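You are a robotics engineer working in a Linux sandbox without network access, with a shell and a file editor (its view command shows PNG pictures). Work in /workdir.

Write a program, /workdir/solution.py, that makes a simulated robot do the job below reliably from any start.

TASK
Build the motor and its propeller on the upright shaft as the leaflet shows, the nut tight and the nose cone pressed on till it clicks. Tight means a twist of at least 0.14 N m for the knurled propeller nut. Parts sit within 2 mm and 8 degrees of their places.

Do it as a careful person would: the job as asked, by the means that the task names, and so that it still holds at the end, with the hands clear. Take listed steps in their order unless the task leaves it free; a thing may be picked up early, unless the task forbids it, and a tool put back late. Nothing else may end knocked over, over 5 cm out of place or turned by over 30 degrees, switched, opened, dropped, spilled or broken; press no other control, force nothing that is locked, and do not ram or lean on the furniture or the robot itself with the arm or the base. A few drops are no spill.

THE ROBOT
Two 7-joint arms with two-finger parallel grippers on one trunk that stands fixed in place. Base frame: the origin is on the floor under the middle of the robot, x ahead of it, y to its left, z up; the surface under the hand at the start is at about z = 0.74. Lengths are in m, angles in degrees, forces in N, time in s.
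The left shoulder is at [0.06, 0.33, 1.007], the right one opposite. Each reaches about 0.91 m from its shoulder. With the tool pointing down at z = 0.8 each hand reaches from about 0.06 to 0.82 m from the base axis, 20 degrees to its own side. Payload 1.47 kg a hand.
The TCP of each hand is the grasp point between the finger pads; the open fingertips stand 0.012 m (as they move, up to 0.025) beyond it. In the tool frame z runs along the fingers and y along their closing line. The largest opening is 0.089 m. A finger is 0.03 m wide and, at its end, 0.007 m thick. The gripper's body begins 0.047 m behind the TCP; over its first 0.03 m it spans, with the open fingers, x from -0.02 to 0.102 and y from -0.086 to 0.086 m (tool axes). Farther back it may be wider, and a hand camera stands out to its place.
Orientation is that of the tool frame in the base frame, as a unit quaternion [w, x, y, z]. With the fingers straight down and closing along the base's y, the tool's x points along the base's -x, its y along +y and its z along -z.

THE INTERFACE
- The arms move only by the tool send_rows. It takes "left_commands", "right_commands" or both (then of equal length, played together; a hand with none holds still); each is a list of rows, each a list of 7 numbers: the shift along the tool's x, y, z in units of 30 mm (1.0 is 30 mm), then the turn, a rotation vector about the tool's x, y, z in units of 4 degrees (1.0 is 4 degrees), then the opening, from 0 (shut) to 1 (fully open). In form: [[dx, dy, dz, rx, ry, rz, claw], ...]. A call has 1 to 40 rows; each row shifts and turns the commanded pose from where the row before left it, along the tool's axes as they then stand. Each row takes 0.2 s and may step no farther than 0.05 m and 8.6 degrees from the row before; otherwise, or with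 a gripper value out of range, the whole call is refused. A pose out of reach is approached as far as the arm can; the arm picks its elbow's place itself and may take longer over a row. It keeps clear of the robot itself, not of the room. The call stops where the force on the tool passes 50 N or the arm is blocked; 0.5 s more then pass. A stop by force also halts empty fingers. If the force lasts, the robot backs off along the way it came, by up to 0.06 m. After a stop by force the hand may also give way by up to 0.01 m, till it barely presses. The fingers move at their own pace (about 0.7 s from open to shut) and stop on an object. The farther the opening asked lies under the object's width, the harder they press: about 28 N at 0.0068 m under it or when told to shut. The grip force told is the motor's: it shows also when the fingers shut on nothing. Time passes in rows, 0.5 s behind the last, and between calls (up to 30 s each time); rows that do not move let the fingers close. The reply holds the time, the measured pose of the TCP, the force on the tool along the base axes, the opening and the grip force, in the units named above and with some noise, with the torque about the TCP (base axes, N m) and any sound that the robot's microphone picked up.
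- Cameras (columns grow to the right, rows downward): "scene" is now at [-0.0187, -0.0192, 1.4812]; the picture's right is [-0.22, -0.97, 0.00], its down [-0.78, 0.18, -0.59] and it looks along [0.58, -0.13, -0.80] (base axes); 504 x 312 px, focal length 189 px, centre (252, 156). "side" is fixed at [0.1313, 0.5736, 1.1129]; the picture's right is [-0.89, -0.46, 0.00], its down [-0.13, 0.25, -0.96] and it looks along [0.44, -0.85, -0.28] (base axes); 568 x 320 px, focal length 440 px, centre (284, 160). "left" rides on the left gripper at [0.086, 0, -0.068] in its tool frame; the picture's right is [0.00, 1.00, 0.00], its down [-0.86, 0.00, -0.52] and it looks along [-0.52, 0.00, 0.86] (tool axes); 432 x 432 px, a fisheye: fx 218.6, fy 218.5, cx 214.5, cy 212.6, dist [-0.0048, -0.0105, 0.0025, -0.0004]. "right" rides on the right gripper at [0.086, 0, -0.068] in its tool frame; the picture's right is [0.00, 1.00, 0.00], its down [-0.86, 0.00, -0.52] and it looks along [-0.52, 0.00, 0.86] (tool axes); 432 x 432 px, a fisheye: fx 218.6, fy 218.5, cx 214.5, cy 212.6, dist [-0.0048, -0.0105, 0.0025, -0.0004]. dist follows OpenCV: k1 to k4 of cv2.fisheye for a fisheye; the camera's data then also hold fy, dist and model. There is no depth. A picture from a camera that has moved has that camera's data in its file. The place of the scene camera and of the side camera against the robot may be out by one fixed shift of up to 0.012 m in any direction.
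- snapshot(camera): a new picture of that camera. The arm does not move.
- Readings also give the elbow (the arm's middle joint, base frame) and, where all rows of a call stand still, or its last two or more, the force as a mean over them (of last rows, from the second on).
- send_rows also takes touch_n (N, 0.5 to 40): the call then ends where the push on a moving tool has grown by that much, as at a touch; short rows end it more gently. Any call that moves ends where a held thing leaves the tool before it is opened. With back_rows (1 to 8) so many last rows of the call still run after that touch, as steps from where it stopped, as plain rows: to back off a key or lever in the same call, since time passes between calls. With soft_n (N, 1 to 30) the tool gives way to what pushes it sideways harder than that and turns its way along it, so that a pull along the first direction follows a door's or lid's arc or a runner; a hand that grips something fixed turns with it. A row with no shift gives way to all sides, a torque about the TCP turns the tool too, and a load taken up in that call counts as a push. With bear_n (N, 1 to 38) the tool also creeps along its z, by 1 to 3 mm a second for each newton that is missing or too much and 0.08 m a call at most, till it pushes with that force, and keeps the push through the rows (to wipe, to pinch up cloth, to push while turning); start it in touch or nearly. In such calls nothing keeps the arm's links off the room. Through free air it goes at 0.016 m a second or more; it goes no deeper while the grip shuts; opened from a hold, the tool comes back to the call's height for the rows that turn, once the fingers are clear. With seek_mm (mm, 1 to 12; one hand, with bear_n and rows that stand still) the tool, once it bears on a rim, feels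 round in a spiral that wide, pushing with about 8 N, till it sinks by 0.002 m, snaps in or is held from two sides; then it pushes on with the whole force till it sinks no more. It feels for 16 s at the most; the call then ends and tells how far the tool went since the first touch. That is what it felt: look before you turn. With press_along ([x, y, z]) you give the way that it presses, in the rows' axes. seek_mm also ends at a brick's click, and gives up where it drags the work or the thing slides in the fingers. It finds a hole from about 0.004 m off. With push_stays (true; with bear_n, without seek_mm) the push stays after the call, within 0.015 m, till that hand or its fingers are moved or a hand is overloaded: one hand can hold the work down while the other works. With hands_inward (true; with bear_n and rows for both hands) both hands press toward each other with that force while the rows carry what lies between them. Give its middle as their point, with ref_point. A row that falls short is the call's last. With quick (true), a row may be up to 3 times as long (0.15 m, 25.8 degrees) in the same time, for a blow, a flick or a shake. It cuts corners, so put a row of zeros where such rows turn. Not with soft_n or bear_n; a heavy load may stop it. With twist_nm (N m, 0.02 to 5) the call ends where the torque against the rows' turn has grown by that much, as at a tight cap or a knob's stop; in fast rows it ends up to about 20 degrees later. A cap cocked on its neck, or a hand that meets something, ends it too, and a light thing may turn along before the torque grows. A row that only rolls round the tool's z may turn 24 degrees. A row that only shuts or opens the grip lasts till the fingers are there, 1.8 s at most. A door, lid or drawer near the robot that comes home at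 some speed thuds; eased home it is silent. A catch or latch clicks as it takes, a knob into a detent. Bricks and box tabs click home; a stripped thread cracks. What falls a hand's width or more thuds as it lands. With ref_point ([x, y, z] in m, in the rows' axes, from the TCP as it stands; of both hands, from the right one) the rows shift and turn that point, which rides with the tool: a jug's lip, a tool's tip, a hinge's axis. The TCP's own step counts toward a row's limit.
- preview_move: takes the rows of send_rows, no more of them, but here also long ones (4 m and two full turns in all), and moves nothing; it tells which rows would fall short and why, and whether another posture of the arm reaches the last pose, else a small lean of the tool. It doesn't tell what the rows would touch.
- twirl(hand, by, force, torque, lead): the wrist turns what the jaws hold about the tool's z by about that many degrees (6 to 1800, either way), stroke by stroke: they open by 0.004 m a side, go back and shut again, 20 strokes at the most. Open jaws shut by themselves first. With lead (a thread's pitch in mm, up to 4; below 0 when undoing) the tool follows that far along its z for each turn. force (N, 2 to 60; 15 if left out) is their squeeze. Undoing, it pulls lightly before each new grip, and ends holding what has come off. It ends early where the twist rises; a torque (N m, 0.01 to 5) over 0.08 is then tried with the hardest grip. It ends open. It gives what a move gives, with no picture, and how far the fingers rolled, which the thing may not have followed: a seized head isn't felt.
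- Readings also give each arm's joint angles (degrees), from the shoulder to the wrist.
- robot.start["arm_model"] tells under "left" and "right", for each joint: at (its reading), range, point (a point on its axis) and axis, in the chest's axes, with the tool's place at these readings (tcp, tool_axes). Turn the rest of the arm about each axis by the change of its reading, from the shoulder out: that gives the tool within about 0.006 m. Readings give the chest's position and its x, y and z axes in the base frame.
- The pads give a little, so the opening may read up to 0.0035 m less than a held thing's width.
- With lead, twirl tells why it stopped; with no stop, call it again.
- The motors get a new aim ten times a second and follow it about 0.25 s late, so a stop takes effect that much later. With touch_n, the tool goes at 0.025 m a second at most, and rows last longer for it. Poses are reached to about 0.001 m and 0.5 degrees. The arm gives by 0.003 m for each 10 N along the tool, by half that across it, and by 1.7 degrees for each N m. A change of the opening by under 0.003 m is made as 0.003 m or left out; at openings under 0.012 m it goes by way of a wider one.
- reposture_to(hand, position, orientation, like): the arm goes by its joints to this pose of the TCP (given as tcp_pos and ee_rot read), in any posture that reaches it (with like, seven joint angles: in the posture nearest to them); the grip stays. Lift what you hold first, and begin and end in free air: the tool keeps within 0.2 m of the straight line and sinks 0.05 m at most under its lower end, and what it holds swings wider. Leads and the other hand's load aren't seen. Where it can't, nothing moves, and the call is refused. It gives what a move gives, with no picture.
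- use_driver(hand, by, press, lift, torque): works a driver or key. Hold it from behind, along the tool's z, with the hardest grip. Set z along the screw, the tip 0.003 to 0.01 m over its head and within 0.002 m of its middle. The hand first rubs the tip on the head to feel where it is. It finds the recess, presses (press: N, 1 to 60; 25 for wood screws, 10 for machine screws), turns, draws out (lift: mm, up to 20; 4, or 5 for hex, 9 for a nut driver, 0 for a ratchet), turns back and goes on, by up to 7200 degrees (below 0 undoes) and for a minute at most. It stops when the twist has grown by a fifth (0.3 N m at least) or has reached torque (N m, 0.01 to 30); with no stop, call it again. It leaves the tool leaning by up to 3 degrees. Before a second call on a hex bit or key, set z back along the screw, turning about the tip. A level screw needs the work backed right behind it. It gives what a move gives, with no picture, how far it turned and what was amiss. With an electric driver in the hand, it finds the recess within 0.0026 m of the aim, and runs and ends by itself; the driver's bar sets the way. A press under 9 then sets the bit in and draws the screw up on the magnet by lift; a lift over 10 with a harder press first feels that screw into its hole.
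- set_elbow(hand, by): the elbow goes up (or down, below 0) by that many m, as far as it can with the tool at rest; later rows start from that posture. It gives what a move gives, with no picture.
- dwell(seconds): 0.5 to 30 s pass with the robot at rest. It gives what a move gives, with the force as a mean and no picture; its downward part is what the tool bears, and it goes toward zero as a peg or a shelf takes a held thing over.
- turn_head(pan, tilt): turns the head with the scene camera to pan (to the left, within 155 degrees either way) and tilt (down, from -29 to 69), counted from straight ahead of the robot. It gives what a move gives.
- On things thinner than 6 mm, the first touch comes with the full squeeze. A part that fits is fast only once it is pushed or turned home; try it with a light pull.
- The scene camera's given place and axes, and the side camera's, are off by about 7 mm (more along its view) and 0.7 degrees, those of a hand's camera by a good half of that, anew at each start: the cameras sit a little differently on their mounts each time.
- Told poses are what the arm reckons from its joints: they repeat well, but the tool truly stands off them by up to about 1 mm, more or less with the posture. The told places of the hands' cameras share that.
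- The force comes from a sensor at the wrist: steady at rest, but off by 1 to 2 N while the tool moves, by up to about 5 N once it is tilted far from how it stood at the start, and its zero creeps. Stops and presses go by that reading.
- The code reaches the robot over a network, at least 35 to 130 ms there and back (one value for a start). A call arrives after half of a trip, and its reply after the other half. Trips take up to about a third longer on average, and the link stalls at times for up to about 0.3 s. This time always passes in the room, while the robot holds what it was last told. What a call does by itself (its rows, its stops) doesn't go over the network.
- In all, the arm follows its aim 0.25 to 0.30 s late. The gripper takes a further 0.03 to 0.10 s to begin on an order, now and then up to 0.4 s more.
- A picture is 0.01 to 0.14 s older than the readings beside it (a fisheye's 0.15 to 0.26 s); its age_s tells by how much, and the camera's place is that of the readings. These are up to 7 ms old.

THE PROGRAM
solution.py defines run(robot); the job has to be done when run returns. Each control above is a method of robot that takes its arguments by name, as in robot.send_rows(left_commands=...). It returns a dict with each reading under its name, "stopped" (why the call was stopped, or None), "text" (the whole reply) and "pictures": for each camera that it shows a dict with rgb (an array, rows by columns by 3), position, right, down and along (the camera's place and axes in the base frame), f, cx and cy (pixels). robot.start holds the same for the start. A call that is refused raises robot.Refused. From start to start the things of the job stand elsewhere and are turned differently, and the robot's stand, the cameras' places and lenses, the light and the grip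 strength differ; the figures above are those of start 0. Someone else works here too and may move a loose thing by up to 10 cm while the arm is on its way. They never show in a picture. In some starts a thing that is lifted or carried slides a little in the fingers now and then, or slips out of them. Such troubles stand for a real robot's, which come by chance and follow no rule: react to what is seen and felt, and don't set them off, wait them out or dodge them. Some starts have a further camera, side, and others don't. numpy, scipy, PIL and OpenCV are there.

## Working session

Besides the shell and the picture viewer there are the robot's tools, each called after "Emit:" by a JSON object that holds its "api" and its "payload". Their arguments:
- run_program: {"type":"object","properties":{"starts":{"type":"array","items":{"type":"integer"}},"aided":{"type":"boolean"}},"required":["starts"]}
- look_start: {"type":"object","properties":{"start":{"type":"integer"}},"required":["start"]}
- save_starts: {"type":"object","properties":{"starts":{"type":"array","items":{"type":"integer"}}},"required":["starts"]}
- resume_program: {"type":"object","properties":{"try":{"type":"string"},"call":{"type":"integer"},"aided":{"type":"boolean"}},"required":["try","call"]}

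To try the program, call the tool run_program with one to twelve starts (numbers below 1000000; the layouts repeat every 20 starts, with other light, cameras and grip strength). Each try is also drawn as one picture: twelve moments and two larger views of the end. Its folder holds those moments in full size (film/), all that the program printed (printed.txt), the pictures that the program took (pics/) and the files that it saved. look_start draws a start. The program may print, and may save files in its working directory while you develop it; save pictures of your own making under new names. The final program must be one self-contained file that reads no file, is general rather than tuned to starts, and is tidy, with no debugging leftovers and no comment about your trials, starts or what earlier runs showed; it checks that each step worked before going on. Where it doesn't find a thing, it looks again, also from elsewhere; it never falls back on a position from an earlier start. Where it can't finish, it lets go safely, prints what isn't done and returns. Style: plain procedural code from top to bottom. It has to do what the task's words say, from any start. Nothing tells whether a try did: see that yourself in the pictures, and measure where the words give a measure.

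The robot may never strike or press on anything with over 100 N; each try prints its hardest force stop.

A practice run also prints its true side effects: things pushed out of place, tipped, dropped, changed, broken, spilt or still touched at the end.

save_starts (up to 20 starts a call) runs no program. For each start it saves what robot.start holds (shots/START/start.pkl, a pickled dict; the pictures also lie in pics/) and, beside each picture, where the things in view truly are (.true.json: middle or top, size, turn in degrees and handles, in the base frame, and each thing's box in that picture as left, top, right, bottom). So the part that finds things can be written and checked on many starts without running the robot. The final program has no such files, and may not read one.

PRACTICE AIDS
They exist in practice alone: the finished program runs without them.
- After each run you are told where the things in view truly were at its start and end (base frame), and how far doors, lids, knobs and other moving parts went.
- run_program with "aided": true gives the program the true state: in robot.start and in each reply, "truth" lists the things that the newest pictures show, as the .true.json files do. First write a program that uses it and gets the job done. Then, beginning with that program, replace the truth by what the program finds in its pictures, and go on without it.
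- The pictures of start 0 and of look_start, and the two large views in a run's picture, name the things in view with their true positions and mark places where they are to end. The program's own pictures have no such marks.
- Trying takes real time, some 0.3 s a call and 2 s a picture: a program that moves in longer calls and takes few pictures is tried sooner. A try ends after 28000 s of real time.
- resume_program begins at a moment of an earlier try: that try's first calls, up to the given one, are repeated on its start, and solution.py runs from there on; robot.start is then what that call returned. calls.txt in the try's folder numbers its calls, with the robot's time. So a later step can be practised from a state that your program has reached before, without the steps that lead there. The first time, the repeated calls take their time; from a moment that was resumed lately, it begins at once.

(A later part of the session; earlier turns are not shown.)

View /tmp/s709a.png

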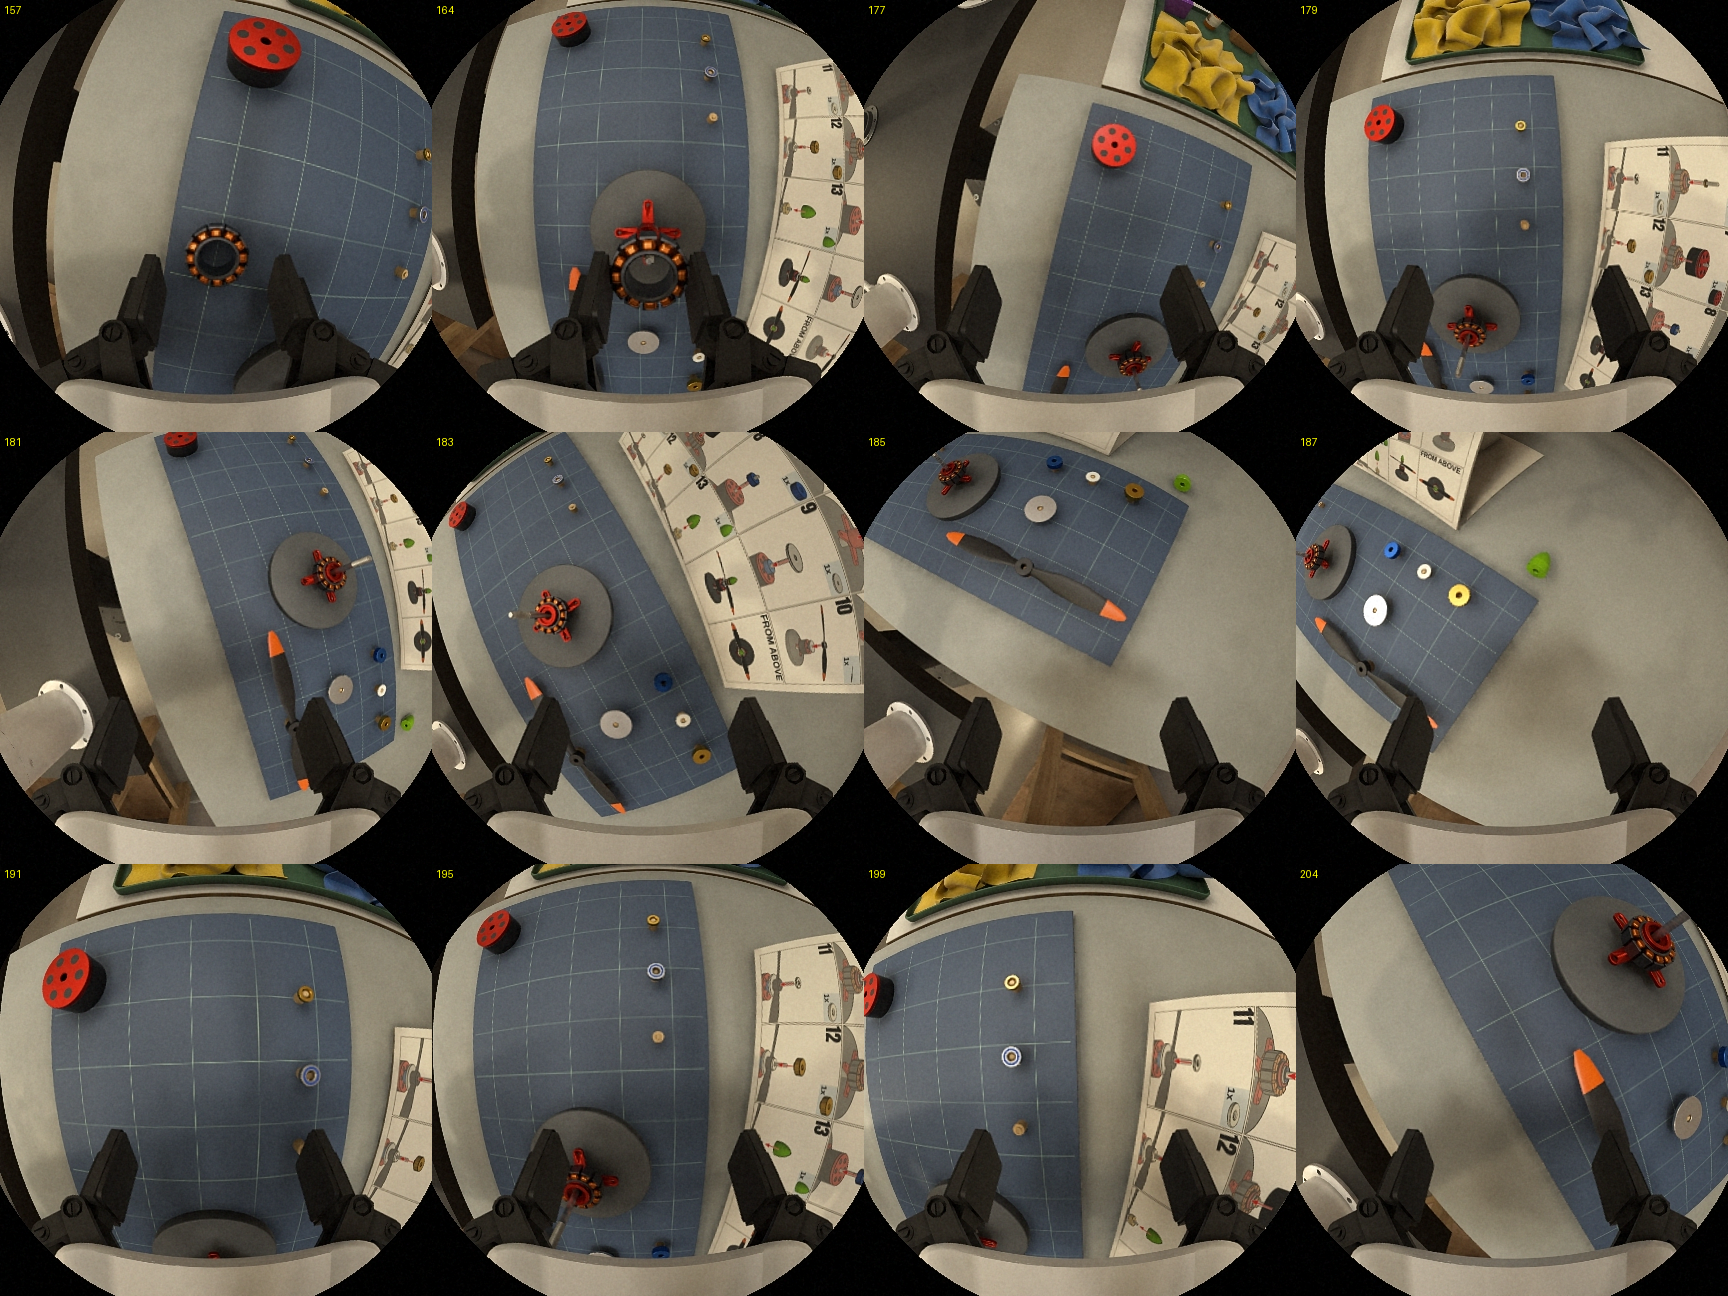

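View /tmp/s709b.png

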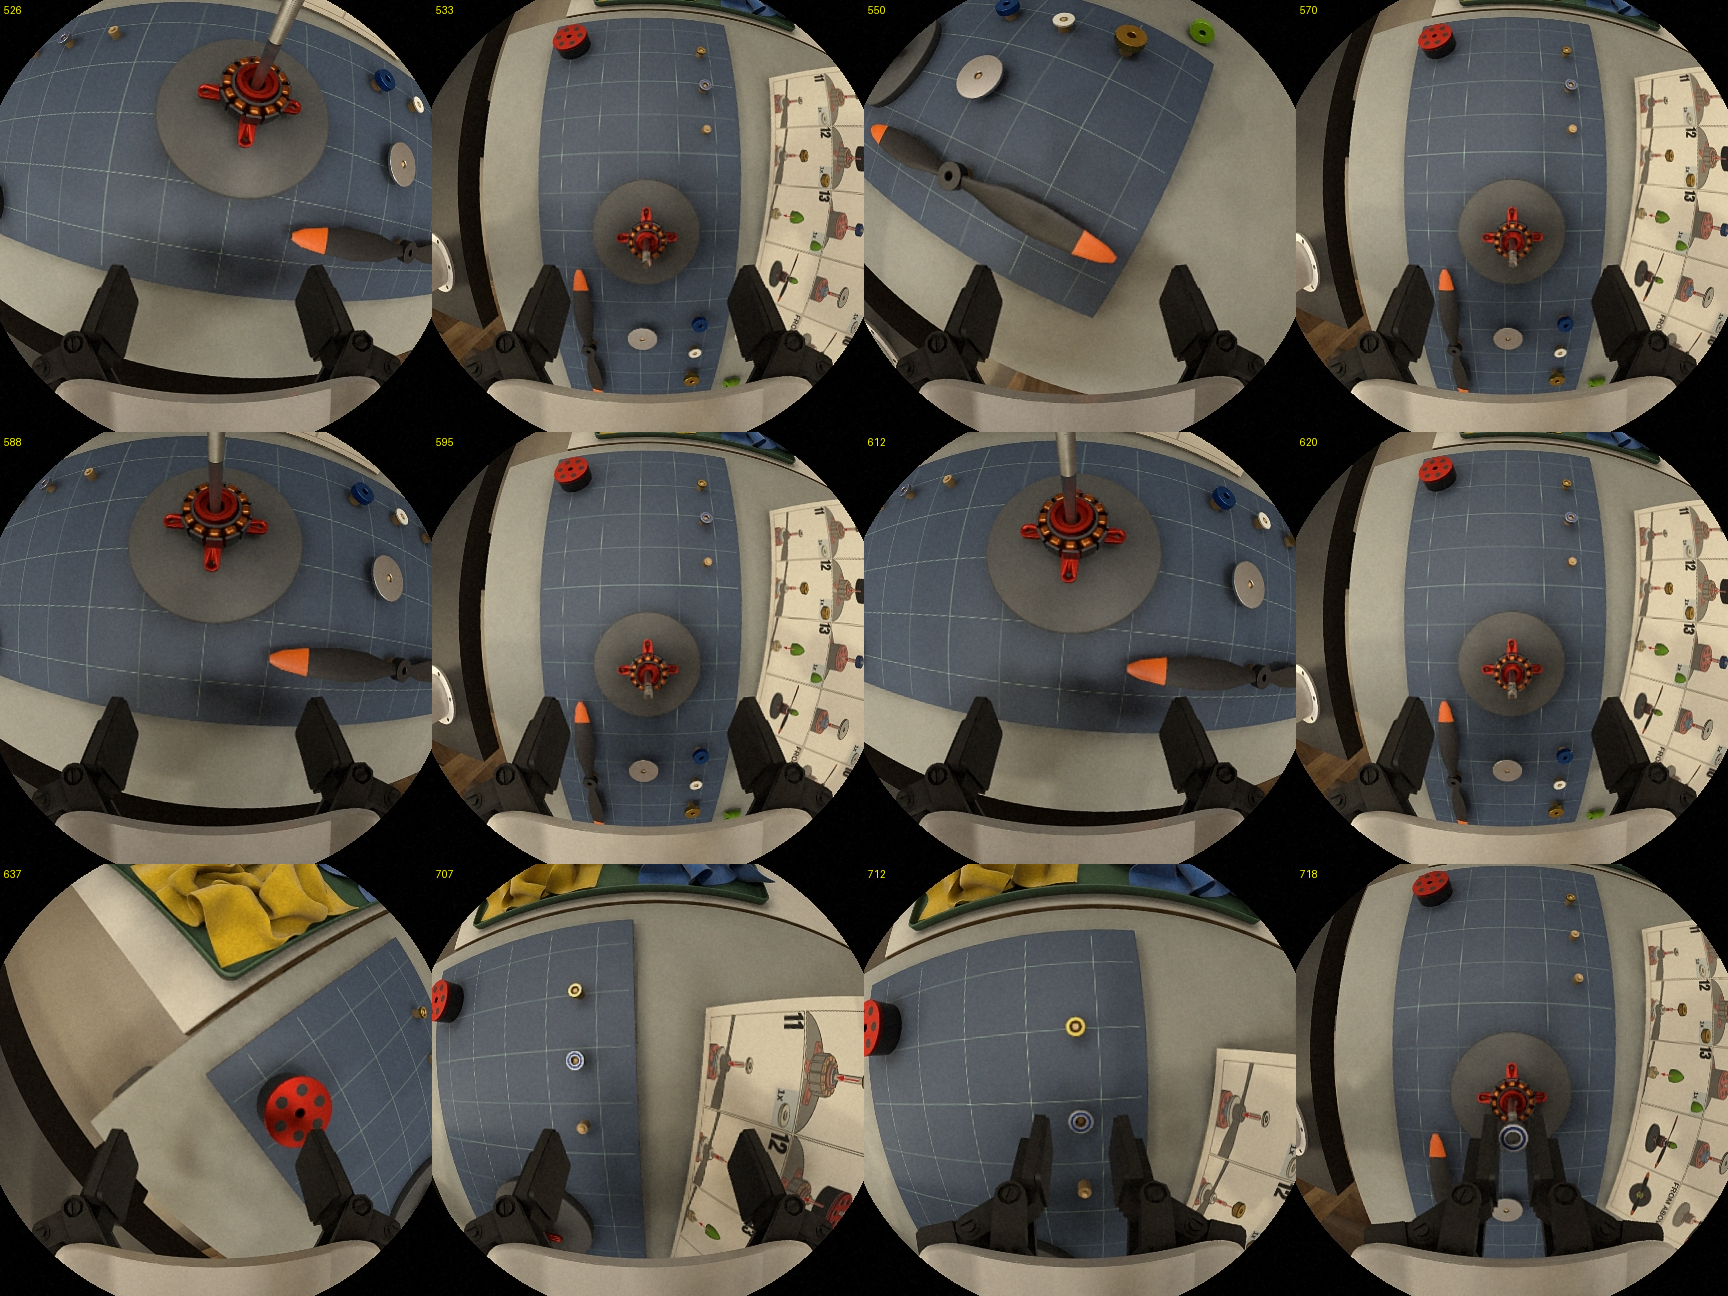

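```bash
cd /workdir && cat src/b_vision.py
```

```text
# ---------------------------------------------------------------- pictures

def project(view, points):
    """Pixels of base-frame points in the hand's fisheye."""
    d = (points - view.eye) @ view.axes
    off_axis = np.hypot(d[..., 0], d[..., 1]) + 1e-9
    angle = np.arctan2(off_axis, d[..., 2])
    lens = view.lens
    scale = angle * np.polyval([*lens["dist"][::-1], 1], angle * angle) / off_axis
    return d[..., :2] * scale[..., None] * [lens["f"], lens["fy"]] + [lens["cx"], lens["cy"]]


def sample(view, image, points, how=cv2.INTER_LINEAR):
    return cv2.remap(image, project(view, points).astype(np.float32), None, how)


def remount(view, mount):
    """Corrects the camera's told place by how it really sits on the hand."""
    told = np.array([view.lens[key] for key in ("right", "down", "along")]).T
    view.eye = 1000 * np.array(view.lens["position"]) + told @ mount[:3]
    view.axes = told @ turn(*mount[3:6])


def covered(view, solids):
    """The pixels on which these convex things show."""
    mask = np.zeros(view.rgb.shape[:2], np.uint8)
    for points in solids:
        cv2.fillConvexPoly(mask, cv2.convexHull(project(view, points).round().astype(np.int32)), 1)
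    return mask > 0


def make_view(job, picture, tcp, rot, opening, built_in):
    """A picture without the gripper and these built-in parts, and with bare pegs blended into the board."""
    view = SimpleNamespace(lens=picture, rgb=picture["rgb"].astype(np.float32))
    remount(view, job.mount)
    in_the_way = [tcp + lattice(*box).reshape(-1, 3) @ rot.T for box in finger_boxes(opening)]
    in_the_way += [part.at + points @ part.rot.T for part in built_in for _, points in part.shape]
    row, column = np.indices(view.rgb.shape[:2])
    view.clear = (np.hypot(column - picture["cx"], row - picture["cy"]) < picture["f"]) & ~covered(view, in_the_way)
    view.clear &= row < project(view, tcp + rot @ [26, 0, -47])[1] - 9
    balance(view, job.grey)
    if job.leaflet:
        face = lattice(np.linspace(*BOARD_X, 19), np.linspace(*BOARD_Y, 43), [BOARD_Z])[1:-1, 1:-1].reshape(-1, 3)
        view.tone[..., 4] = covered(view, [job.shaft + face @ turn(z=job.board_yaw).T])
        pegs = covered(view, peg_solids(job, margin=3))
        view.tone[pegs, :3] *= 1 - likeness(view.tone[pegs])["wood"][:, None]
    return view


def balance(view, grey):
    """Gives each pixel a tone: brightness against its surroundings, two colour ratios, whether it is clear of the
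    gripper, and whether it is known to show the board."""
    red, green, blue = np.moveaxis(np.log(cv2.GaussianBlur(view.rgb, None, 0.7) / grey + 0.1), -1, 0)
    light = (red + green + blue) / 3
    filled = np.where(view.clear, light, np.median(light[view.clear]))
    around = cv2.medianBlur(np.clip(60 * filled + 150, 0, 255).astype(np.uint8), 121) / 60 - 2.5
    light -= np.maximum(around, -0.45)
    view.tone = np.dstack([light, red - green, (red + green) / 2 - blue, view.clear, 0 * light]).astype(np.float32)


def likeness(tone):
    """How well each pixel matches each of the kit's colours, from 0 to 1."""
    light, a, b, _, on_board = np.moveaxis(tone, -1, 0)
    hue, strength = np.degrees(np.arctan2(b, a)), np.hypot(a, b)

    def hued(middle, spread, least):
        return ramp(abs(hue - middle), spread + 3, spread - 3) * ramp(strength, 0.6 * least, 1.4 * least)

    pale = ramp(strength, 0.45, 0.3)
    neutral = ramp(strength, 0.2, 0.08)
    dark = ramp(light, -0.3, -0.6) * pale
    seal = ramp(a - 0.52 * b, 0.015, 0.045) * ramp(b, 0.05, -0.05) * ramp(light - 1.5 * b, -0.15, 0.1)
    white = ramp(light, 0.1, 0.35) * ramp(strength, 0.25, 0.15)
    dull = ramp(a, 0.012, 0.03) * ramp(strength, 0.25, 0.18) * ramp(light, -0.25, -0.1)  # metal turned from the light
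    return {"red": hued(33, 11, 0.35), "orange": hued(47, 11, 0.4), "copper": hued(53, 14, 0.22),
            "wood": hued(60, 9, 0.1), "brass": hued(77, 20, 0.2), "green": hued(104, 14, 0.6),
            "blue": hued(-124, 15, 0.6), "white": white, "seal": seal, "steel": np.maximum(white, seal),
            "silver": np.maximum(white, dull * on_board), "iron": np.maximum(dark, 0.7 * neutral),
            "black": np.maximum(dark, neutral * ramp(light, 0.3, 0.1)),
            "ground": ramp(abs(light), 0.5, 0.25) * pale}


def sees(view, point):
    return sample(view, view.tone, (point + ring(10, 0))[None])[..., 3].mean() > 0.7


def centre_rims(view, guess, radii, span):
    """The centre, at the height of the guess, of level circles with these radii whose edges show near it."""
    pixel = np.linalg.norm(guess - view.eye) / view.lens["f"]
    rim = np.vstack([ring(r, 0, 72) for r in radii])
    outward, weight = unit(rim), np.sqrt(np.repeat(radii, 72))
    opponent = np.array([[0.33, 0.33, 0.33], [1, -1, 0], [0.6, 0.6, -1.2]]).T

    def best(trials, reach):
        points = guess + trials[:, None] * [1, 1, 0] + rim * (1 + trials[:, 2, None, None] / radii[0])
        outer, inner = (sample(view, view.rgb, points + s * reach * outward, cv2.INTER_CUBIC) for s in (1, -1))
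        return trials[np.argmax(np.log1p(np.linalg.norm((outer - inner) @ opponent, axis=-1) / 10) @ weight)]

    shifts = np.arange(-span, span, 0.8 * pixel)
    found = best(lattice(shifts, shifts, [0]).reshape(-1, 3), 1.2 * pixel)
    for step in (0.4, 0.15, 0.05):
        found = best(found + step * pixel * lattice(*[range(-2, 3)] * 3).reshape(-1, 3), 0.7 * pixel)
    return guess + found * [1, 1, 0]


# ---------------------------------------------------------------- matching a part's shape to pictures

WINDOW, BORE_SCORE = 128, 6


def cut_window(view, part, centre):
    """An undistorted cut-out round a point, with what each pixel scores if a given piece of the part covers it."""
    along = unit(centre - view.eye)
    right = unit(np.cross(view.axes[:, 1], along))
    axes = np.array([right, np.cross(along, right), along]).T
    half = reach_of(part) + 20
    steps = np.linspace(-half, half, WINDOW)
    tone = sample(view, view.tone, centre + lattice(steps, steps, [0])[:, :, 0].swapaxes(0, 1) @ axes.T)
    like, pixel = likeness(tone), steps[1] - steps[0]
    wrong = 0.3 + 0.7 * like["ground"]
    score = {colour: match - (1 - match) * wrong for colour, match in like.items()}
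    dip = cv2.morphologyEx(tone[..., 0], cv2.MORPH_BLACKHAT, np.ones((int(10 / pixel) | 1,) * 2))
    score["hole"], score[None] = BORE_SCORE * ramp(dip, 0.1, 0.6), 0 * wrong
    scores = [score[None], -like[part.shape[0][0]]] + [score[colour] for colour, _ in part.shape]
    return SimpleNamespace(eye=view.eye, axes=axes, focal=np.linalg.norm(centre - view.eye) / pixel, area=pixel ** 2,
                           scores=(np.array(scores) * tone[..., 3]).reshape(len(scores), -1),
                           clear=tone[..., 3].ravel())


def draw(window, part, at, rot):
    """Labels each pixel of a window: 0 is away from the part, 1 its fringe, 2 and up are its pieces."""
    outlines = []
    for _, points in part.shape:
        d = (at - window.eye + points @ rot.T) @ window.axes
        pixels = d[:, :2] / d[:, 2:] * window.focal + (WINDOW - 1) / 2
        outlines.append(cv2.convexHull((16 * pixels).astype(np.int32)))
    eye_height = (window.eye - at) @ rot[:, 2]
    labels = np.zeros((WINDOW, WINDOW), np.uint8)
    for i in np.argsort([-abs((points[0, 2] + points[-1, 2]) / 2 - eye_height) for _, points in part.shape]):
        cv2.fillConvexPoly(labels, outlines[i], int(i) + 2, shift=4)
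    if part.kind == "bell":  # its red top also shows through its mouth
        top = cv2.fillConvexPoly(np.zeros_like(labels), outlines[0], 1, shift=4)
        labels[(labels == 4) & (top > 0)] = 2
    return np.maximum(labels, cv2.dilate(labels, np.ones((9, 9), np.uint8)) > 0).ravel()


def match(windows, part, at, rot):
    """The area that the part explains in this pose, less the area that speaks against it."""
    pixels = np.arange(WINDOW * WINDOW)
    return sum(w.scores[draw(w, part, at, rot), pixels].sum() * w.area for w in windows)


def match_share(windows, part, at, rot):
    """From -1 to 1: how well the part matches as a whole, and in its telling colour."""
    labels = [draw(w, part, at, rot) for w in windows]
    scores = np.concatenate([w.scores[label, np.arange(label.size)] for w, label in zip(windows, labels)])
    clear, labels = np.concatenate([w.clear for w in windows]), np.concatenate(labels)
    colours = [None, None] + [colour for colour, _ in part.shape]
    solid = np.array([colour not in (None, "hole") for colour in colours])[labels]
    telling = np.array([colour == colours[2] for colour in colours])[labels]
    return min(scores[solid | (labels == 1)].sum() / (clear[solid].sum() + 1),
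               scores[telling | (labels == 1)].sum() / (clear[telling].sum() + 100) + 0.3)


def bore_share(windows, part, at, rot):
    """From 0 to 1: how plainly a dark spot shows where the part has its bore."""
    dips = [w.scores[-1, draw(w, part, at, rot) > 2] for w in windows]
    return sum(dip.sum() for dip in dips) / (BORE_SCORE * sum(map(len, dips)) + 1)


def fit(windows, part, at, rot, moves, effort, sunk=lambda at, rot: 0):
    """Improves a pose by the given moves (rows of a shift and a turn about the part's middle)."""
    middle = UP * part.height / 2

    def posed(amounts):
        move = amounts @ moves
        new = turn(*move[3:]) @ rot
        return at + rot @ middle + move[:3] - new @ middle, new

    def cost(amounts):
        return len(windows) * part.width * sunk(*posed(amounts)) - match(windows, part, *posed(amounts))

    n = len(moves)
    simplex = np.vstack([np.zeros(n), np.eye(n)])
    result = minimize(cost, simplex[0], method="Nelder-Mead", bounds=[(-8, 8)] * n,
                      options=dict(initial_simplex=simplex, maxfev=effort * n, xatol=0.02, fatol=np.inf))
    return (-result.fun, *posed(result.x))


def resting_turns(part):
    """The ways in which a part can lie on a flat surface."""
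    yaws = {"mount": (0, 30, 60), "propeller": range(0, 360, 10)}.get(part.kind, (0,))
    turns = [turn(z=yaw) for yaw in yaws]
    if part.kind in ("mount", "bell"):
        turns += [turn(z=yaw) @ turn(y=180) for yaw in yaws]
    if part.kind == "propeller":
        return turns + [turn(z=yaw) @ turn(x=roll) for yaw in yaws for roll in (-75, 75)]
    return turns + [turn(z=yaw) @ turn(y=LYING_TILT[part.kind]) @ turn(z=45) for yaw in range(0, 360, 45)]


def may_lean(heights, part, at, rot):
    """Whether there is an edge or another thing under the part that it could be leaning on."""
    return np.ptp(height_at(heights, part_points(part, at, rot)[:, None] + ring(6, 0, 6))) > 3


def fit_anyhow(job, heights, views, part, spot):
    """The best pose of a part whose telling colour shows at this spot, and the share of it that matches."""
    views = sorted((v for v in views if sees(v, spot)), key=lambda v: np.linalg.norm(v.eye - spot))[:4]
    if len(views) < 2:
        return -1, spot, np.eye(3)
    moves = np.diag([4, 4, 4, 12, 12, 4 if part.kind == "propeller" else 12])
    windows = [cut_window(v, part, spot) for v in views]
    trials = []
    for rot in resting_turns(part):
        at = spot - rot @ part.shape[0][1].mean(0)
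        at -= UP * gap_under(job, part, at, rot)
        trials.append(fit(windows, part, at, rot, moves[[0, 1, 5]], 10))

    def sunk(at, rot):
        return max(0, -2 - gap_under(job, part, at, rot))

    results = []
    for _, at, rot in sorted(trials, key=lambda t: -t[0])[:3] + trials[:1]:
        windows = [cut_window(v, part, at + rot[:, 2] * part.height / 2) for v in views]
        score, at, rot = fit(windows, part, at, rot, moves[[0, 1, 2, 5]], 25, sunk)
        if part.kind != "propeller" and may_lean(heights, part, at, rot):
            free = fit(windows, part, at, rot, moves, 40, sunk)
            free = fit(windows, part, *free[1:], -0.5 * moves, 40, sunk)
            if tilt_of(rot.T @ free[2]) > 7 and free[0] > 1.03 * score:
                score, at, rot = free[0] / 1.03, free[1], free[2]
        share = match_share(windows, part, at, rot)
        if part.kind in PALE:
            share = min(share, bore_share(windows, part, at, rot) + 0.2)
        results.append((score, share, at, rot))
    _, share, at, rot = max(results, key=lambda r: r[0])
    if rot[2, 2] < 0 and part.kind not in ONE_WAY_UP:
        at, rot = at + rot[:, 2] * part.height, rot @ turn(x=180)
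    floor = min(floor_height(job, part_points(part, at, rot)), key=lambda z: abs(z - at[2]))
    if tilt_of(rot) < 1 and abs(at[2] - floor) < 5:
        at[2] = floor
    return share, at, rot


# ---------------------------------------------------------------- finding things

def find_board(job, view):
    """Finds the blue board with the grey disc on it, and takes the disc's colour as neutral."""
    step, centre = 3, view.eye * [1, 1, 0]
    span = np.arange(-540, 541, step)
    points = centre + lattice(span, span, [BOARD_Z + 4])[:, :, 0]
    tone = sample(view, view.tone, points)
    blue = (ramp(tone[..., 2] - np.median(view.tone[view.clear, 2]), -0.05, -0.17) - 0.5) * tone[..., 3]
    around = lattice(span, span, [0])[60:-60, 60:-60, 0]
    best = (-1,)
    for yaw in range(-30, 31, 2):
        floor = floor_height(SimpleNamespace(shaft=0 * UP, board_yaw=yaw), around)
        board = (floor == BOARD_Z).astype(np.float32)
        pattern = 2 * board - cv2.dilate((floor > TABLE_Z).astype(np.float32), np.ones((15, 15)))
        response = cv2.filter2D(blue.astype(np.float32), -1, pattern, borderType=cv2.BORDER_CONSTANT)
        best = max(best, (2 * response.max() / np.abs(pattern).sum(), yaw, response.argmax()))
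    job.shaft, job.board_yaw = points.reshape(-1, 3)[best[2]] * [1, 1, 0], best[1]
    return best[0] > 0.5


def calibrate(job, views):
    """Works out how the camera sits on the hand, from the parts on their pegs as seen from several sides."""
    marks = [p for p in job.parts if p.peg and p.kind not in ("propeller", "spacer")]
    start, start_yaw = job.shaft, job.board_yaw

    def apply(x):
        job.mount, job.shaft, job.board_yaw = x[:6], start + [*x[6:8], 0], start_yaw + x[8]
        for view in views:
            remount(view, job.mount)

    def top(part):
        return from_board(job, *part.peg, PEG_Z + part.height)

    def ray(view, point):
        return unit(point - view.eye) @ view.axes * view.lens["f"]

    def errors(x):
        apply(x)
        return np.concatenate([ray(view, top(part)) - seen for view, part, seen in sightings]
                              + [0.02 * x[:3], 0.1 * x[3:6]])

    x = np.zeros(9)
    for span, tolerance in ((16, 1.0), (4, 0.4)):
        sightings = [(view, part, ray(view, centre_rims(view, top(part), [part.width / 2, 3.3], span)))
                     for view in views for part in marks
                     if sees(view, top(part)) and unit(view.eye - top(part))[2] > 0.7]
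        result = least_squares(errors, x, loss="soft_l1", f_scale=tolerance)
        x = result.x
        apply(x)
    return len(sightings) >= 10 and np.median(np.abs(result.fun)) < 0.5


def centre_stand(job, view):
    """The middle of the stand's disc, from its edge against the blue in a picture from right above."""
    outward, radii = ring(1, 0, 120), np.arange(DISC_RADIUS - 8, DISC_RADIUS + 8, 0.2)
    warmth = sample(view, view.tone, job.shaft + UP * (DISC_Z - 2) + radii[:, None, None] * outward)[..., 2]
    inner, outer = warmth[:15].mean(0), warmth[-15:].mean(0)
    edge = radii[0] + 0.2 * ramp(warmth, 0.8 * outer + 0.2 * inner, 0.2 * outer + 0.8 * inner + 1e-6).sum(0)
    good = inner - outer > 0.7 * np.median(inner - outer)
    x = least_squares(lambda x: (outward[:, :2] @ x[:2] + x[2] - edge)[good], [0, 0, DISC_RADIUS],
                      loss="soft_l1", f_scale=0.3).x
    return job.shaft + [x[0], x[1], 0]


LEAFLET_LEAN, LEAFLET_WIDTH = 27, 420


def find_leaflet(job, views):
    """The leaflet's lower edge as (middle, yaw): the leaning plane on which the pictures show the same print."""
    across, rise = np.arange(-450, 451, 6), np.arange(6, 150, 6)
    sheet = lattice([0], across, rise)[0] @ turn(y=LEAFLET_LEAN).T
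    prints = [(cv2.GaussianBlur(v.tone[..., 0], None, 1.5) - cv2.GaussianBlur(v.tone[..., 0], None, 5))
              * cv2.erode(v.tone[..., 3], np.ones((15, 15))) for v in views]
    best = (-np.inf,)
    for distance in range(BOARD_X[1], BOARD_X[1] + 160, 4):
        for yaw in job.board_yaw + np.arange(-24, 25, 2):
            origin = from_board(job, distance, 0, TABLE_Z)
            points = origin + sheet @ turn(z=yaw).T
            seen = np.clip([sample(v, p, points) for v, p in zip(views, prints)], -0.1, 0.1)
            agreement = ((seen.sum(0) ** 2 - (seen ** 2).sum(0)) / ((seen != 0).sum(0) + 1) ** 2).sum(1)
            if agreement.sum() > best[0]:
                best = (agreement.sum(), origin, yaw, agreement)
    _, origin, yaw, agreement = best
    spanned = np.convolve(agreement, np.ones(LEAFLET_WIDTH // 6), "same")
    return origin + turn(z=yaw)[:, 1] * across[spanned > 0.99 * spanned.max()].mean(), yaw


def leaflet_height(job, points):
    middle, yaw = job.leaflet
    x, y, _ = np.moveaxis((points - middle) @ turn(z=yaw), -1, 0)
    return TABLE_Z + np.where(abs(y) < LEAFLET_WIDTH / 2 + 25, x / np.tan(np.radians(LEAFLET_LEAN)), 0)


def colour_spots(job, views, part, near):
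    """Places on the board and the table where the part's telling colour shows, the likeliest first."""
    step = 3
    points = lattice(np.arange(*TABLE_X, step), np.arange(*TABLE_Y, step), [0])[:, :, 0]
    points = job.shaft + points @ turn(z=job.board_yaw).T
    points[..., 2] = floor_height(job, points) + part.height / 2
    tones = np.array([sample(view, view.tone, points) for view in views])
    weights = tones[..., 3] * [unit(view.eye - points)[..., 2] ** 6 for view in views] + 1e-9
    free = (leaflet_height(job, points) <= TABLE_Z + 5) & (tones[..., 3].sum(0) >= 2)
    free &= np.linalg.norm((points - job.shaft)[..., :2], axis=-1) > 30
    share = (np.average(likeness(tones)[part.shape[0][0]], 0, weights) * free).astype(np.float32)
    blur = 0.35 * part.width / step
    peaks = (cv2.GaussianBlur(share, None, blur) - cv2.GaussianBlur(share, None, 2.5 * blur)) * free
    if near is not None:
        peaks[np.linalg.norm((points - near)[..., :2], axis=-1) > reach_of(part) + 120] = 0
    for other in job.parts:
        if other is not part and other.at is not None:
            peaks[np.linalg.norm((points - other.at)[..., :2], axis=-1) < other.width / 2 + 3] = 0
    spots = []
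    while len(spots) < 8 and peaks.max() > 0.04:
        spots.append(points.reshape(-1, 3)[peaks.argmax()])
        peaks[np.linalg.norm(points - spots[-1], axis=-1) < 0.5 * part.width + 15] = 0
    return spots


def can_lie(job, heights, part, at, rot):
    """Whether a part in this pose would be on the kit's table, borne by something and not inside another part."""
    points, middle = part_points(part, at, rot), at + rot[:, 2] * part.height / 2
    others = [middle_of(p) for p in job.parts if p is not part and p.at is not None]
    return (to_board(job, at)[1] < TABLE_Y[1] and leaflet_height(job, middle) < TABLE_Z + 15
            and middle[2] > floor_height(job, middle) - 5 and np.min(points[:, 2] - height_at(heights, points)) < 8
            and all(np.linalg.norm(middle - other) > 14 for other in others))


def likely_poses(job, views, part, near=None):
    """Poses in which the part may be showing in these pictures, as (share, at, rot), the best match first."""
    heights, found = height_map(job, part, blades=False), []
    for spot in colour_spots(job, views, part, near):
        share, at, rot = fit_anyhow(job, heights, views, part, spot)
        if share > -0.3 and can_lie(job, heights, part, at, rot):
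            found.append((share, at, rot))
            if share > 0.7:
                break
    return sorted(found, key=lambda pose: -pose[0])


def spot_part(job, views, part, near=None):
    """Looks for a part in these pictures and notes its pose; its place is None if it does not show."""
    part.at, part.rot = None, np.eye(3)
    for share, at, rot in likely_poses(job, views, part, near)[:1]:
        if share > (0.4 if part.kind in PALE else 0.2 if part.kind == "propeller" else 0.3):
            part.at, part.rot = at, rot


def confirm(views, part):
    """Centres a part where it is expected, and tells whether it really is there."""
    middle = middle_of(part)
    views = sorted((v for v in views if sees(v, middle)), key=lambda v: np.linalg.norm(v.eye - middle))[:2]
    windows = [cut_window(v, part, middle) for v in views]
    if not windows:
        return False
    _, at, rot = fit(windows, part, part.at, part.rot, np.diag([2, 2, 0, 0, 0, 2])[[0, 1, 5]], 30)
    if match_share(windows, part, at, rot) < 0.2:
        return False
    part.at, part.rot = at, rot
    return True


def centre_upright(view, part, foot):
    """Where exactly an upright part has its foot, from a close picture."""
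    if part.kind in ("stator", "cone"):
        window = cut_window(view, part, foot + UP * part.height / 2)
        return fit([window], part, foot, np.eye(3), 2 * np.eye(6)[:2], 40)[1]
    radii = [part.width / 2, 8.2 if part.kind == "mount" else 3.3]
    return centre_rims(view, foot + UP * part.height, radii, 5) - UP * part.height
```

```bash
cd /workdir && cat src/a_model.py; cat o.py; cat mk.sh; cat src/z_dev.py
```

```text
"""Builds the motor and its propeller on the upright shaft, with the right arm and its hand camera.

The program surveys the kit's board, then takes the parts in the leaflet's order: it finds each one, stands it
upright if need be, threads it on the shaft and feels that it is seated. The nut is twirled tight and the nose cone
pressed till it clicks. A part that has been moved or has slipped from the fingers is looked for and fetched again.

Lengths are in mm and angles in degrees; only the calls to the robot use metres.
"""
from functools import partial
from itertools import product
from types import SimpleNamespace

import cv2
import numpy as np
from scipy.ndimage import maximum_filter1d
from scipy.optimize import least_squares, minimize
from scipy.spatial.transform import Rotation


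# ---------------------------------------------------------------- geometry

UP = np.array([0.0, 0.0, 1.0])


def unit(v):
    return v / np.linalg.norm(v, axis=-1, keepdims=True)


def turn(x=0.0, y=0.0, z=0.0):
    return cv2.Rodrigues(np.radians([x, y, z]).astype(float))[0]


def wrap(angle, period=360):
    return (angle + period / 2) % period - period / 2


def heading(v):
    return np.degrees(np.arctan2(v[1], v[0]))


def ramp(x, zero, one):
    return np.clip((x - zero) / (one - zero), 0, 1)


def lattice(xs, ys, zs):
    return np.stack(np.meshgrid(xs, ys, zs, indexing="ij"), -1).astype(float)


def ring(radius, z, n=20):
    a = np.arange(n) * 2 * np.pi / n
    return np.c_[radius * np.cos(a), radius * np.sin(a), np.full(n, float(z))]


def drum(radius, low, high):
    return np.vstack([ring(radius, low), ring(radius, high)])


def spokes(colour, count, outline, low, high, pitch=0):
    """Evenly spaced arms; the outline lists (radius, half width)."""
    points = np.array([[r, y, z + pitch * y] for r, half in outline for y in (-half, half) for z in (low, high)])
    return [(colour, points @ turn(z=360 * i / count).T) for i in range(count)]


def bored(colour, radius, height):
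    return [(colour, drum(radius, 0, height)), ("hole", ring(3, 0)), ("hole", ring(3, height))]


# ---------------------------------------------------------------- the kit

TABLE_Z = 740
BOARD_Z = TABLE_Z + 9
PEG_Z = BOARD_Z + 12
DISC_Z = BOARD_Z + 14
COLLAR_Z = BOARD_Z + 26
TIP_Z = BOARD_Z + 122
DISC_RADIUS, MOTOR_RADIUS = 66, 36
BOARD_X, BOARD_Y = (-145, 125), (-330, 330)  # the board's edges, from the shaft
TABLE_X, TABLE_Y = (-255, 330), (-560, 368)  # the same for the part of the table where things can lie

# What each part looks like: convex pieces round its axis, the first in its telling colour.
SHAPES = {
    "bearing": [("seal", ring(6.5, 6)), ("seal", ring(6.5, 0)), ("steel", drum(8, 0, 6)),
                (None, ring(3.5, -0.1)), (None, ring(3.5, 6.1))],
    "mount": bored("red", 11.3, 28) + spokes("red", 4, [(9, 6), (32, 4), (34, 2)], 0, 4),
    "stator": [("copper", drum(20.3, 17, 19)), ("copper", drum(20.3, 1, 3)), ("iron", drum(21.3, 3, 17)),
               (None, ring(13.5, 1)), (None, ring(13.5, 19))],
    "spacer": bored("brass", 6, 4),
    "bell": [("red", drum(25, 25, 30)), ("iron", drum(25, 0, 25)), ("iron", ring(22, 0))],
    "hub": bored("blue", 11, 10),
    "backplate": bored("silver", 21, 4),
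    "propeller": spokes("orange", 2, [(108, 8), (133, 3.5)], 5, 7, 0.25) + bored("black", 11, 12)
    + spokes("black", 2, [(11, 3.5), (33, 8), (55, 11), (82, 10.5), (108, 8)], 5, 7, 0.25),
    "washer": bored("white", 9.5, 3),
    "nut": bored("brass", 12.5, 14),
    "cone": [("green", np.vstack([ring(r, z) for r, z in
                                  [(13, 0), (13, 10), (12.2, 16), (10, 22), (7.8, 27), (4.9, 31), (2, 34)]]))],
}

# In the leaflet's order: name, shape, width, height, height of its seat over the collar, the band of its wall
# that can be gripped, how far over its foot the pads should end, and its peg on the board (None: it lies loose).
STEPS = [
    ("lower bearing", "bearing", 16, 6, 0, (0, 6), -2, (75, 130)),
    ("cross mount", "mount", 22.6, 28, 2, (10, 28), 14, None),
    ("stator", "stator", 42, 20, 6, (2, 18), 9, None),
    ("upper bearing", "bearing", 16, 6, 26, (0, 6), -1, (75, 190)),
    ("spacer", "spacer", 12, 4, 32, (0, 4), -2, (75, 250)),
    ("bell", "bell", 50, 30, 11, (0, 30), 12, None),
    ("drive hub", "hub", 22, 10, 41, (0, 10), 0, (75, -130)),
    ("backplate", "backplate", 42, 4, 51, (0, 4), -2, (-5, -155)),
    ("propeller", "propeller", 22, 12, 55, (0, 12), 0, (-85, -180)),
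    ("washer", "washer", 19, 3, 67, (0, 3), -2, (75, -190)),
    ("nut", "nut", 25, 14, 77, (0, 14), 2, (75, -250)),
    ("nose cone", "cone", 27, 34, 88, (0, 10), 2, None),
]
NUT_TRAVEL, NUT_PITCH, NUT_TORQUE = 6, 1.0, 0.2
BLADE_ROOM = 23  # an opening that holds a blade lightly
PALE = ("backplate", "washer")  # these differ from a bright patch of the table only by their bores
ONE_WAY_UP = ("mount", "bell", "cone")
LYING_TILT = {**dict.fromkeys(SHAPES, 90), "mount": 121, "cone": 106}


def list_parts():
    """A part's pose is the middle of its foot (at) and its axes (rot)."""
    return [SimpleNamespace(name=name, kind=kind, shape=SHAPES[kind], width=width, height=height, band=band,
                            seat=COLLAR_Z + seat, pad_end=pad_end, peg=peg, at=None, rot=np.eye(3), done=False)
            for name, kind, width, height, seat, band, pad_end, peg in STEPS]


def tilt_of(rot):
    return np.degrees(np.arccos(np.clip(rot[2, 2], -1, 1)))


def middle_of(part):
    return part.at + part.rot[:, 2] * part.height / 2


def reach_of(part):
    """How far the part reaches from the middle of its foot."""
    return max(np.abs(points).max() for _, points in part.shape)


def part_points(part, at, rot):
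    return at + np.vstack([points for _, points in part.shape]) @ rot.T


def from_board(job, x, y, z):
    return job.shaft + turn(z=job.board_yaw) @ [x, y, z]


def to_board(job, points):
    return (points - job.shaft) @ turn(z=job.board_yaw)


def peg_solids(job, margin=0):
    """The board's pegs, with the two on which the propeller's blades rest."""
    pegs = [(*p.peg, 9 if p.kind in ("backplate", "propeller") else 6, PEG_Z) for p in job.parts if p.peg]
    pegs += [(p.peg[0], p.peg[1] + y, 5, PEG_Z + 5) for p in job.parts if p.kind == "propeller" for y in (-75, 75)]
    return [from_board(job, x, y, 0) + drum(radius + margin, BOARD_Z, top + margin) for x, y, radius, top in pegs]


def floor_height(job, points):
    """Height of the table, the board or the stand's disc under each point."""
    x, y, _ = np.moveaxis(to_board(job, points), -1, 0)
    on_board = (x > BOARD_X[0]) & (x < BOARD_X[1]) & (y > BOARD_Y[0]) & (y < BOARD_Y[1])
    return np.where(np.hypot(x, y) < DISC_RADIUS, DISC_Z, np.where(on_board, BOARD_Z, TABLE_Z))


def gap_under(job, part, at, rot):
    points = part_points(part, at, rot)
    return np.min(points[:, 2] - floor_height(job, points))


# ---------------------------------------------------------------- the gripper

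WIDEST = 88.8
PALM_ROOM = 42  # how far behind the TCP the shaft may reach between the fingers


def fingertip(opening):
    """How far the fingertips stand beyond the TCP."""
    return np.interp(opening, [0, 16, 27, 40, 49, 67, WIDEST], [24.3, 25.2, 25.2, 24.4, 23.2, 19.9, 12.4])


def finger_boxes(opening):
    """The fingers and their links as (x, y, z) ranges in the tool frame."""
    tip, half = fingertip(opening), opening / 2
    boxes = [((-15, 15), (half, half + 7), (tip - 11, tip)),
             ((-15, 15), (half, half + 13), (tip - 45, tip - 11)),
             ((-13, 13), (half, half + 28), (tip - 58, tip - 45)),
             ((-13, 13), (half / 2, min(half + 50, 86)), (tip - 90, tip - 58))]
    return boxes + [(x, (-y[1], -y[0]), z) for x, y, z in boxes]


BODY_BOXES = [((-26, 26), (-52, 52), (-85, -47)),
              ((-38, 38), (-52, 52), (-185, -85)),
              ((-56, -33), (-17, 17), (-120, -83)),
              ((38, 110), (-18, 18), (-130, -88)),
              ((75, 103), (-18, 18), (-88, -68)),
              ((-75, 75), (-75, 75), (-300, -200))]


def tool_axes(yaw, tilt):
    """Fingers down with the camera on the side of yaw, then swung toward that side by tilt."""
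    return turn(z=yaw) @ turn(y=-tilt) @ np.diag([1.0, -1.0, -1.0])


def box_skins(boxes, spacing):
    skins = []
    for box in boxes:
        points = lattice(*(np.linspace(a, b, int((b - a) / spacing) + 2) for a, b in box))
        outside = np.ones(points.shape[:3], bool)
        outside[1:-1, 1:-1, 1:-1] = False
        skins.append(points[outside])
    return np.vstack(skins)
import sys,pickle,time,glob,os
exec(''.join(open(f'/workdir/src/{n}.py').read() for n in ('a_model','b_vision','c_plan','d_move','e_task')))
from p1 import load,save,grid
np.set_printoptions(suppress=True,linewidth=200,precision=2)
TN=dict(bearing='ball bearing',mount='cross mount',stator='copper stator',spacer='brass spacer',bell='motor bell',hub='blue drive hub',backplate='spinner backplate',propeller='black propeller',washer='white washer',nut='knurled propeller nut',cone='green nose cone')
def V(job,f):
    d=load(f);v=make_view(job,d['pictures']['right'],np.array(d['right_tcp_pos'])*1000,quaternion_axes(d['right_ee_rot']),d['right_width']*1000,[p for p in job.parts if p.done])
    v.truth=d.get('truth');v.d=d;v.f=f;return v
def tr(v,n): return [t for t in v.truth or [] if t['name']==TN.get(n,n)]
def J(f):
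    job=SimpleNamespace(**load(f));old=job.parts;job.parts=list_parts()
    for p,q in zip(job.parts,old): p.at,p.rot,p.done=q.at,q.rot,q.done
    return job
def P(job,kind): return [p for p in job.parts if p.kind==kind][0]
def crop(v,c,half,size=200):
    along=unit(c-v.eye);right=unit(np.cross(v.axes[:,1],along));axes=np.array([right,np.cross(along,right),along]).T
    st=np.linspace(-half,half,size);pts=c+lattice(st,st,[0])[:,:,0].swapaxes(0,1)@axes.T
    return pts,np.clip(255*(np.maximum(sample(v,v.rgb,pts,cv2.INTER_CUBIC),0)/255)**.8,0,255).astype(np.uint8)
def overlay(v,part,at,rot,size=200):
    c=at+rot[:,2]*part.height/2;w=cut_window(v,part,c)
    half=max(np.abs(p).max() for _,p in part.shape)+20
    im=crop(v,c,half,size)[1]
    L=cv2.resize(draw(w,part,at,rot).reshape(WINDOW,WINDOW),(size,size),interpolation=cv2.INTER_NEAREST_EXACT);L[L==1]=0
    e=(L!=np.roll(L,1,0))|(L!=np.roll(L,1,1));im[e]=im[e]//2+np.array([0,127,127],np.uint8)
    return im
def g3(a): return np.repeat(np.clip(a*255,0,255).astype(np.uint8)[...,None],3,2)
#!/bin/bash
cd /workdir; cat src/a_model.py src/b_vision.py src/c_plan.py src/d_move.py src/e_task.py "$@" > solution.py; python -m py_compile solution.py; python -m pyflakes solution.py 2>/dev/null; wc -l solution.py


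# ======== development harness ========
import pickle, builtins, time, traceback, functools
np.set_printoptions(suppress=True, linewidth=220, precision=1)
_LOG = open('log.txt', 'w', buffering=1)
_D = dict(n=0, part=None, stack=[], truth=None, job=None)
_TN = dict(bearing='ball bearing',mount='cross mount',stator='copper stator',spacer='brass spacer',bell='motor bell',hub='blue drive hub',backplate='spinner backplate',propeller='black propeller',washer='white washer',nut='knurled propeller nut',cone='green nose cone')
def log(*a): builtins.print(*a, file=_LOG)
def _true(part, near):
    L = [t for t in _D['truth'] or [] if t['name'] == _TN[part.kind]]
    if not L: return ''
    t = min(L, key=lambda t: np.linalg.norm(np.array(t['centre']) * 1000 - near))
    return f"T{np.round(np.array(t['centre']) * 1000).astype(int)}/{t['tilt']}"
class _Proxy:
    def __init__(s, r): s._r = r; s.start = r.start; s.Refused = r.Refused
    def __getattr__(s, name):
        f = getattr(s._r, name)
        def call(**kw):
            _D['n'] += 1; n = _D['n']; tag = _D['stack'][-1] if _D['stack'] else ''
            try: r = f(**kw)
            except s._r.Refused as e:
                log(n, tag, name, 'REFUSED', e); raise
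            if 'truth' in r: _D['truth'] = r['truth']
            if name == 'snapshot':
                d = dict(_D['last']); d.update(r); d.pop('text', None)
                pickle.dump({k: v for k, v in vars(_D['job']).items() if k != 'robot'}, open(f'job_{n}.pkl', 'wb')) if _D['job'] else 0
                pickle.dump(d, open(f"p{n:04d}_{_D['part'].kind if _D['part'] else 'x'}_{tag}.pkl", 'wb')); log(n, tag, 'snapshot')
            elif name == 'preview_move':
                if 'right hand would fall short' in r: log(n, tag, 'preview', r['text'][:200])
            else:
                _D['last'] = r; p = 1000 * np.array(r['right_tcp_pos']); R = quaternion_axes(r['right_ee_rot'])
                ex = ' | '.join(r['text'].split('head pan, tilt')[1].split('\n')[1:]).split('; the commanded')[0].replace('the force on the tool changed by as much as was asked', 'TOUCH').replace(' (right hand)', '')
                log(n, tag, name if name != 'send_rows' else ','.join(k[:4] for k in kw if 'comm' not in k), r['t'], p, f"y{wrap(heading(R[:, 1]) + 90):.0f} t{np.degrees(np.arctan2(R[2, 0], -R[2, 2])):.0f}", 'F', r['right_force'], f"w{r['right_width'] * 1000:.1f}", 'J', np.round(r['right_joint angles']).astype(int).tolist(), 'E' + str(np.round(100 * np.array(r['right_elbow'])).astype(int)), _true(_D['part'], p) if _D['part'] else '', ex)
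            r = dict(r); r.pop('truth', None)
            return r
        return call
def _wrap(name, after=None):
    f = globals()[name]
    @functools.wraps(f)
    def g(*a, **k):
        if name == 'build_in': _D['part'] = a[1]; log('==', a[1].name)
        _D['stack'].append(name); t0 = time.process_time()
        try:
            r = f(*a, **k)
            if after:
                try: log('  *', name, after(r, *a), f'cpu {time.process_time() - t0:.1f}')
                except Exception as e: log('  * LOGFAIL', name, e)
            return r
        except Trouble as e:
            log('  ! TROUBLE', name, e); raise
        finally: _D['stack'].pop()
    globals()[name] = g
def _pp(p): return f"{p.name} none" if p.at is None else f"{p.name} {p.at + p.rot[:, 2] * p.height / 2} tilt {tilt_of(p.rot):.0f} hd {heading(p.rot[:, 2]):.0f} " + _true(p, p.at)
def _pg(g): return g and f"cost {g.cost:.1f} yaw {g.yaw:.0f} tilt {g.tilt} open {g.opening} held {g.held} gr {g.grounded} end {getattr(g, 'end_tilt', '')}"
def _sv(r, job):
    _D['job'] = job; pickle.dump({k: v for k, v in vars(job).items() if k != 'robot'}, open('job.pkl', 'wb'))
    return f"{job.mount} shaft {job.shaft} {job.board_yaw:.2f} leaflet {job.leaflet}"
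def _sb(r, job, part):
    pickle.dump({k: v for k, v in vars(job).items() if k != 'robot'}, open(f"job_{_D['n']}.pkl", 'wb')); return 'done'
_wrap('survey', _sv); _wrap('build_in', _sb)
for _n in 'search pick set_down thread let_go'.split(): _wrap(_n)
for _n in 'seat tighten press_cone'.split(): _wrap(_n, lambda r, *a: r)
_wrap('feel_top', lambda r, *a: round(r, 1)); _wrap('check_hold', lambda r, job, p: f"{job.tcp + job.rot @ job.grasp.held - job.shaft} {heading(job.rot @ job.grasp.held_rot[:, 0]):.0f}"); _wrap('centre_stand', lambda r, job, v: r - job.shaft); _wrap('swing_propeller')
_wrap('spot_part', lambda r, job, v, p, *a: _pp(p)); _wrap('plan_nudge', lambda r, *a: r); _wrap('fit_anyhow', lambda r, job, h, v, p, s: f"{p.kind} {r[0]:.2f} {r[1]} {tilt_of(r[2]):.0f}"); _wrap('confirm', lambda r, v, p: f"{r} {_D.get('share', 0):.2f} " + _pp(p))
_wrap('plan_pick', lambda r, *a: _pg(r)); _wrap('plan_turnover', lambda r, *a: r and f"{_pg(r[0])} -> {r[1]} {r[2]:.0f}")
_ms = match_share
def match_share(*a):
    _D['share'] = _ms(*a); return _D['share']
_run = run
def _after(robot): pass
def run(robot):
    r = _Proxy(robot)
    try: _run(r); _after(r)
    except Exception: log(traceback.format_exc()); raise
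    log('FINAL', [(t['name'][-7:], np.round(np.array(t['centre']) * 1000).astype(int).tolist(), t.get('tilt')) for t in _D['truth'] or [] if t['name'] in _TN.values()])

def _resume(robot, path):
    job = SimpleNamespace(**pickle.load(open('/workdir/runs/' + path, 'rb')), robot=robot); old = job.parts; job.parts = list_parts()
    for p, q in zip(job.parts, old): p.at, p.rot, p.done, p.seat = q.at, q.rot, q.done, q.seat
    note(job, robot.start); adopt_pose(job, job.yaw); _D['job'] = job; _D['last'] = robot.start; _D['truth'] = robot.start.get('truth'); _sv(0, job)
    return job
```

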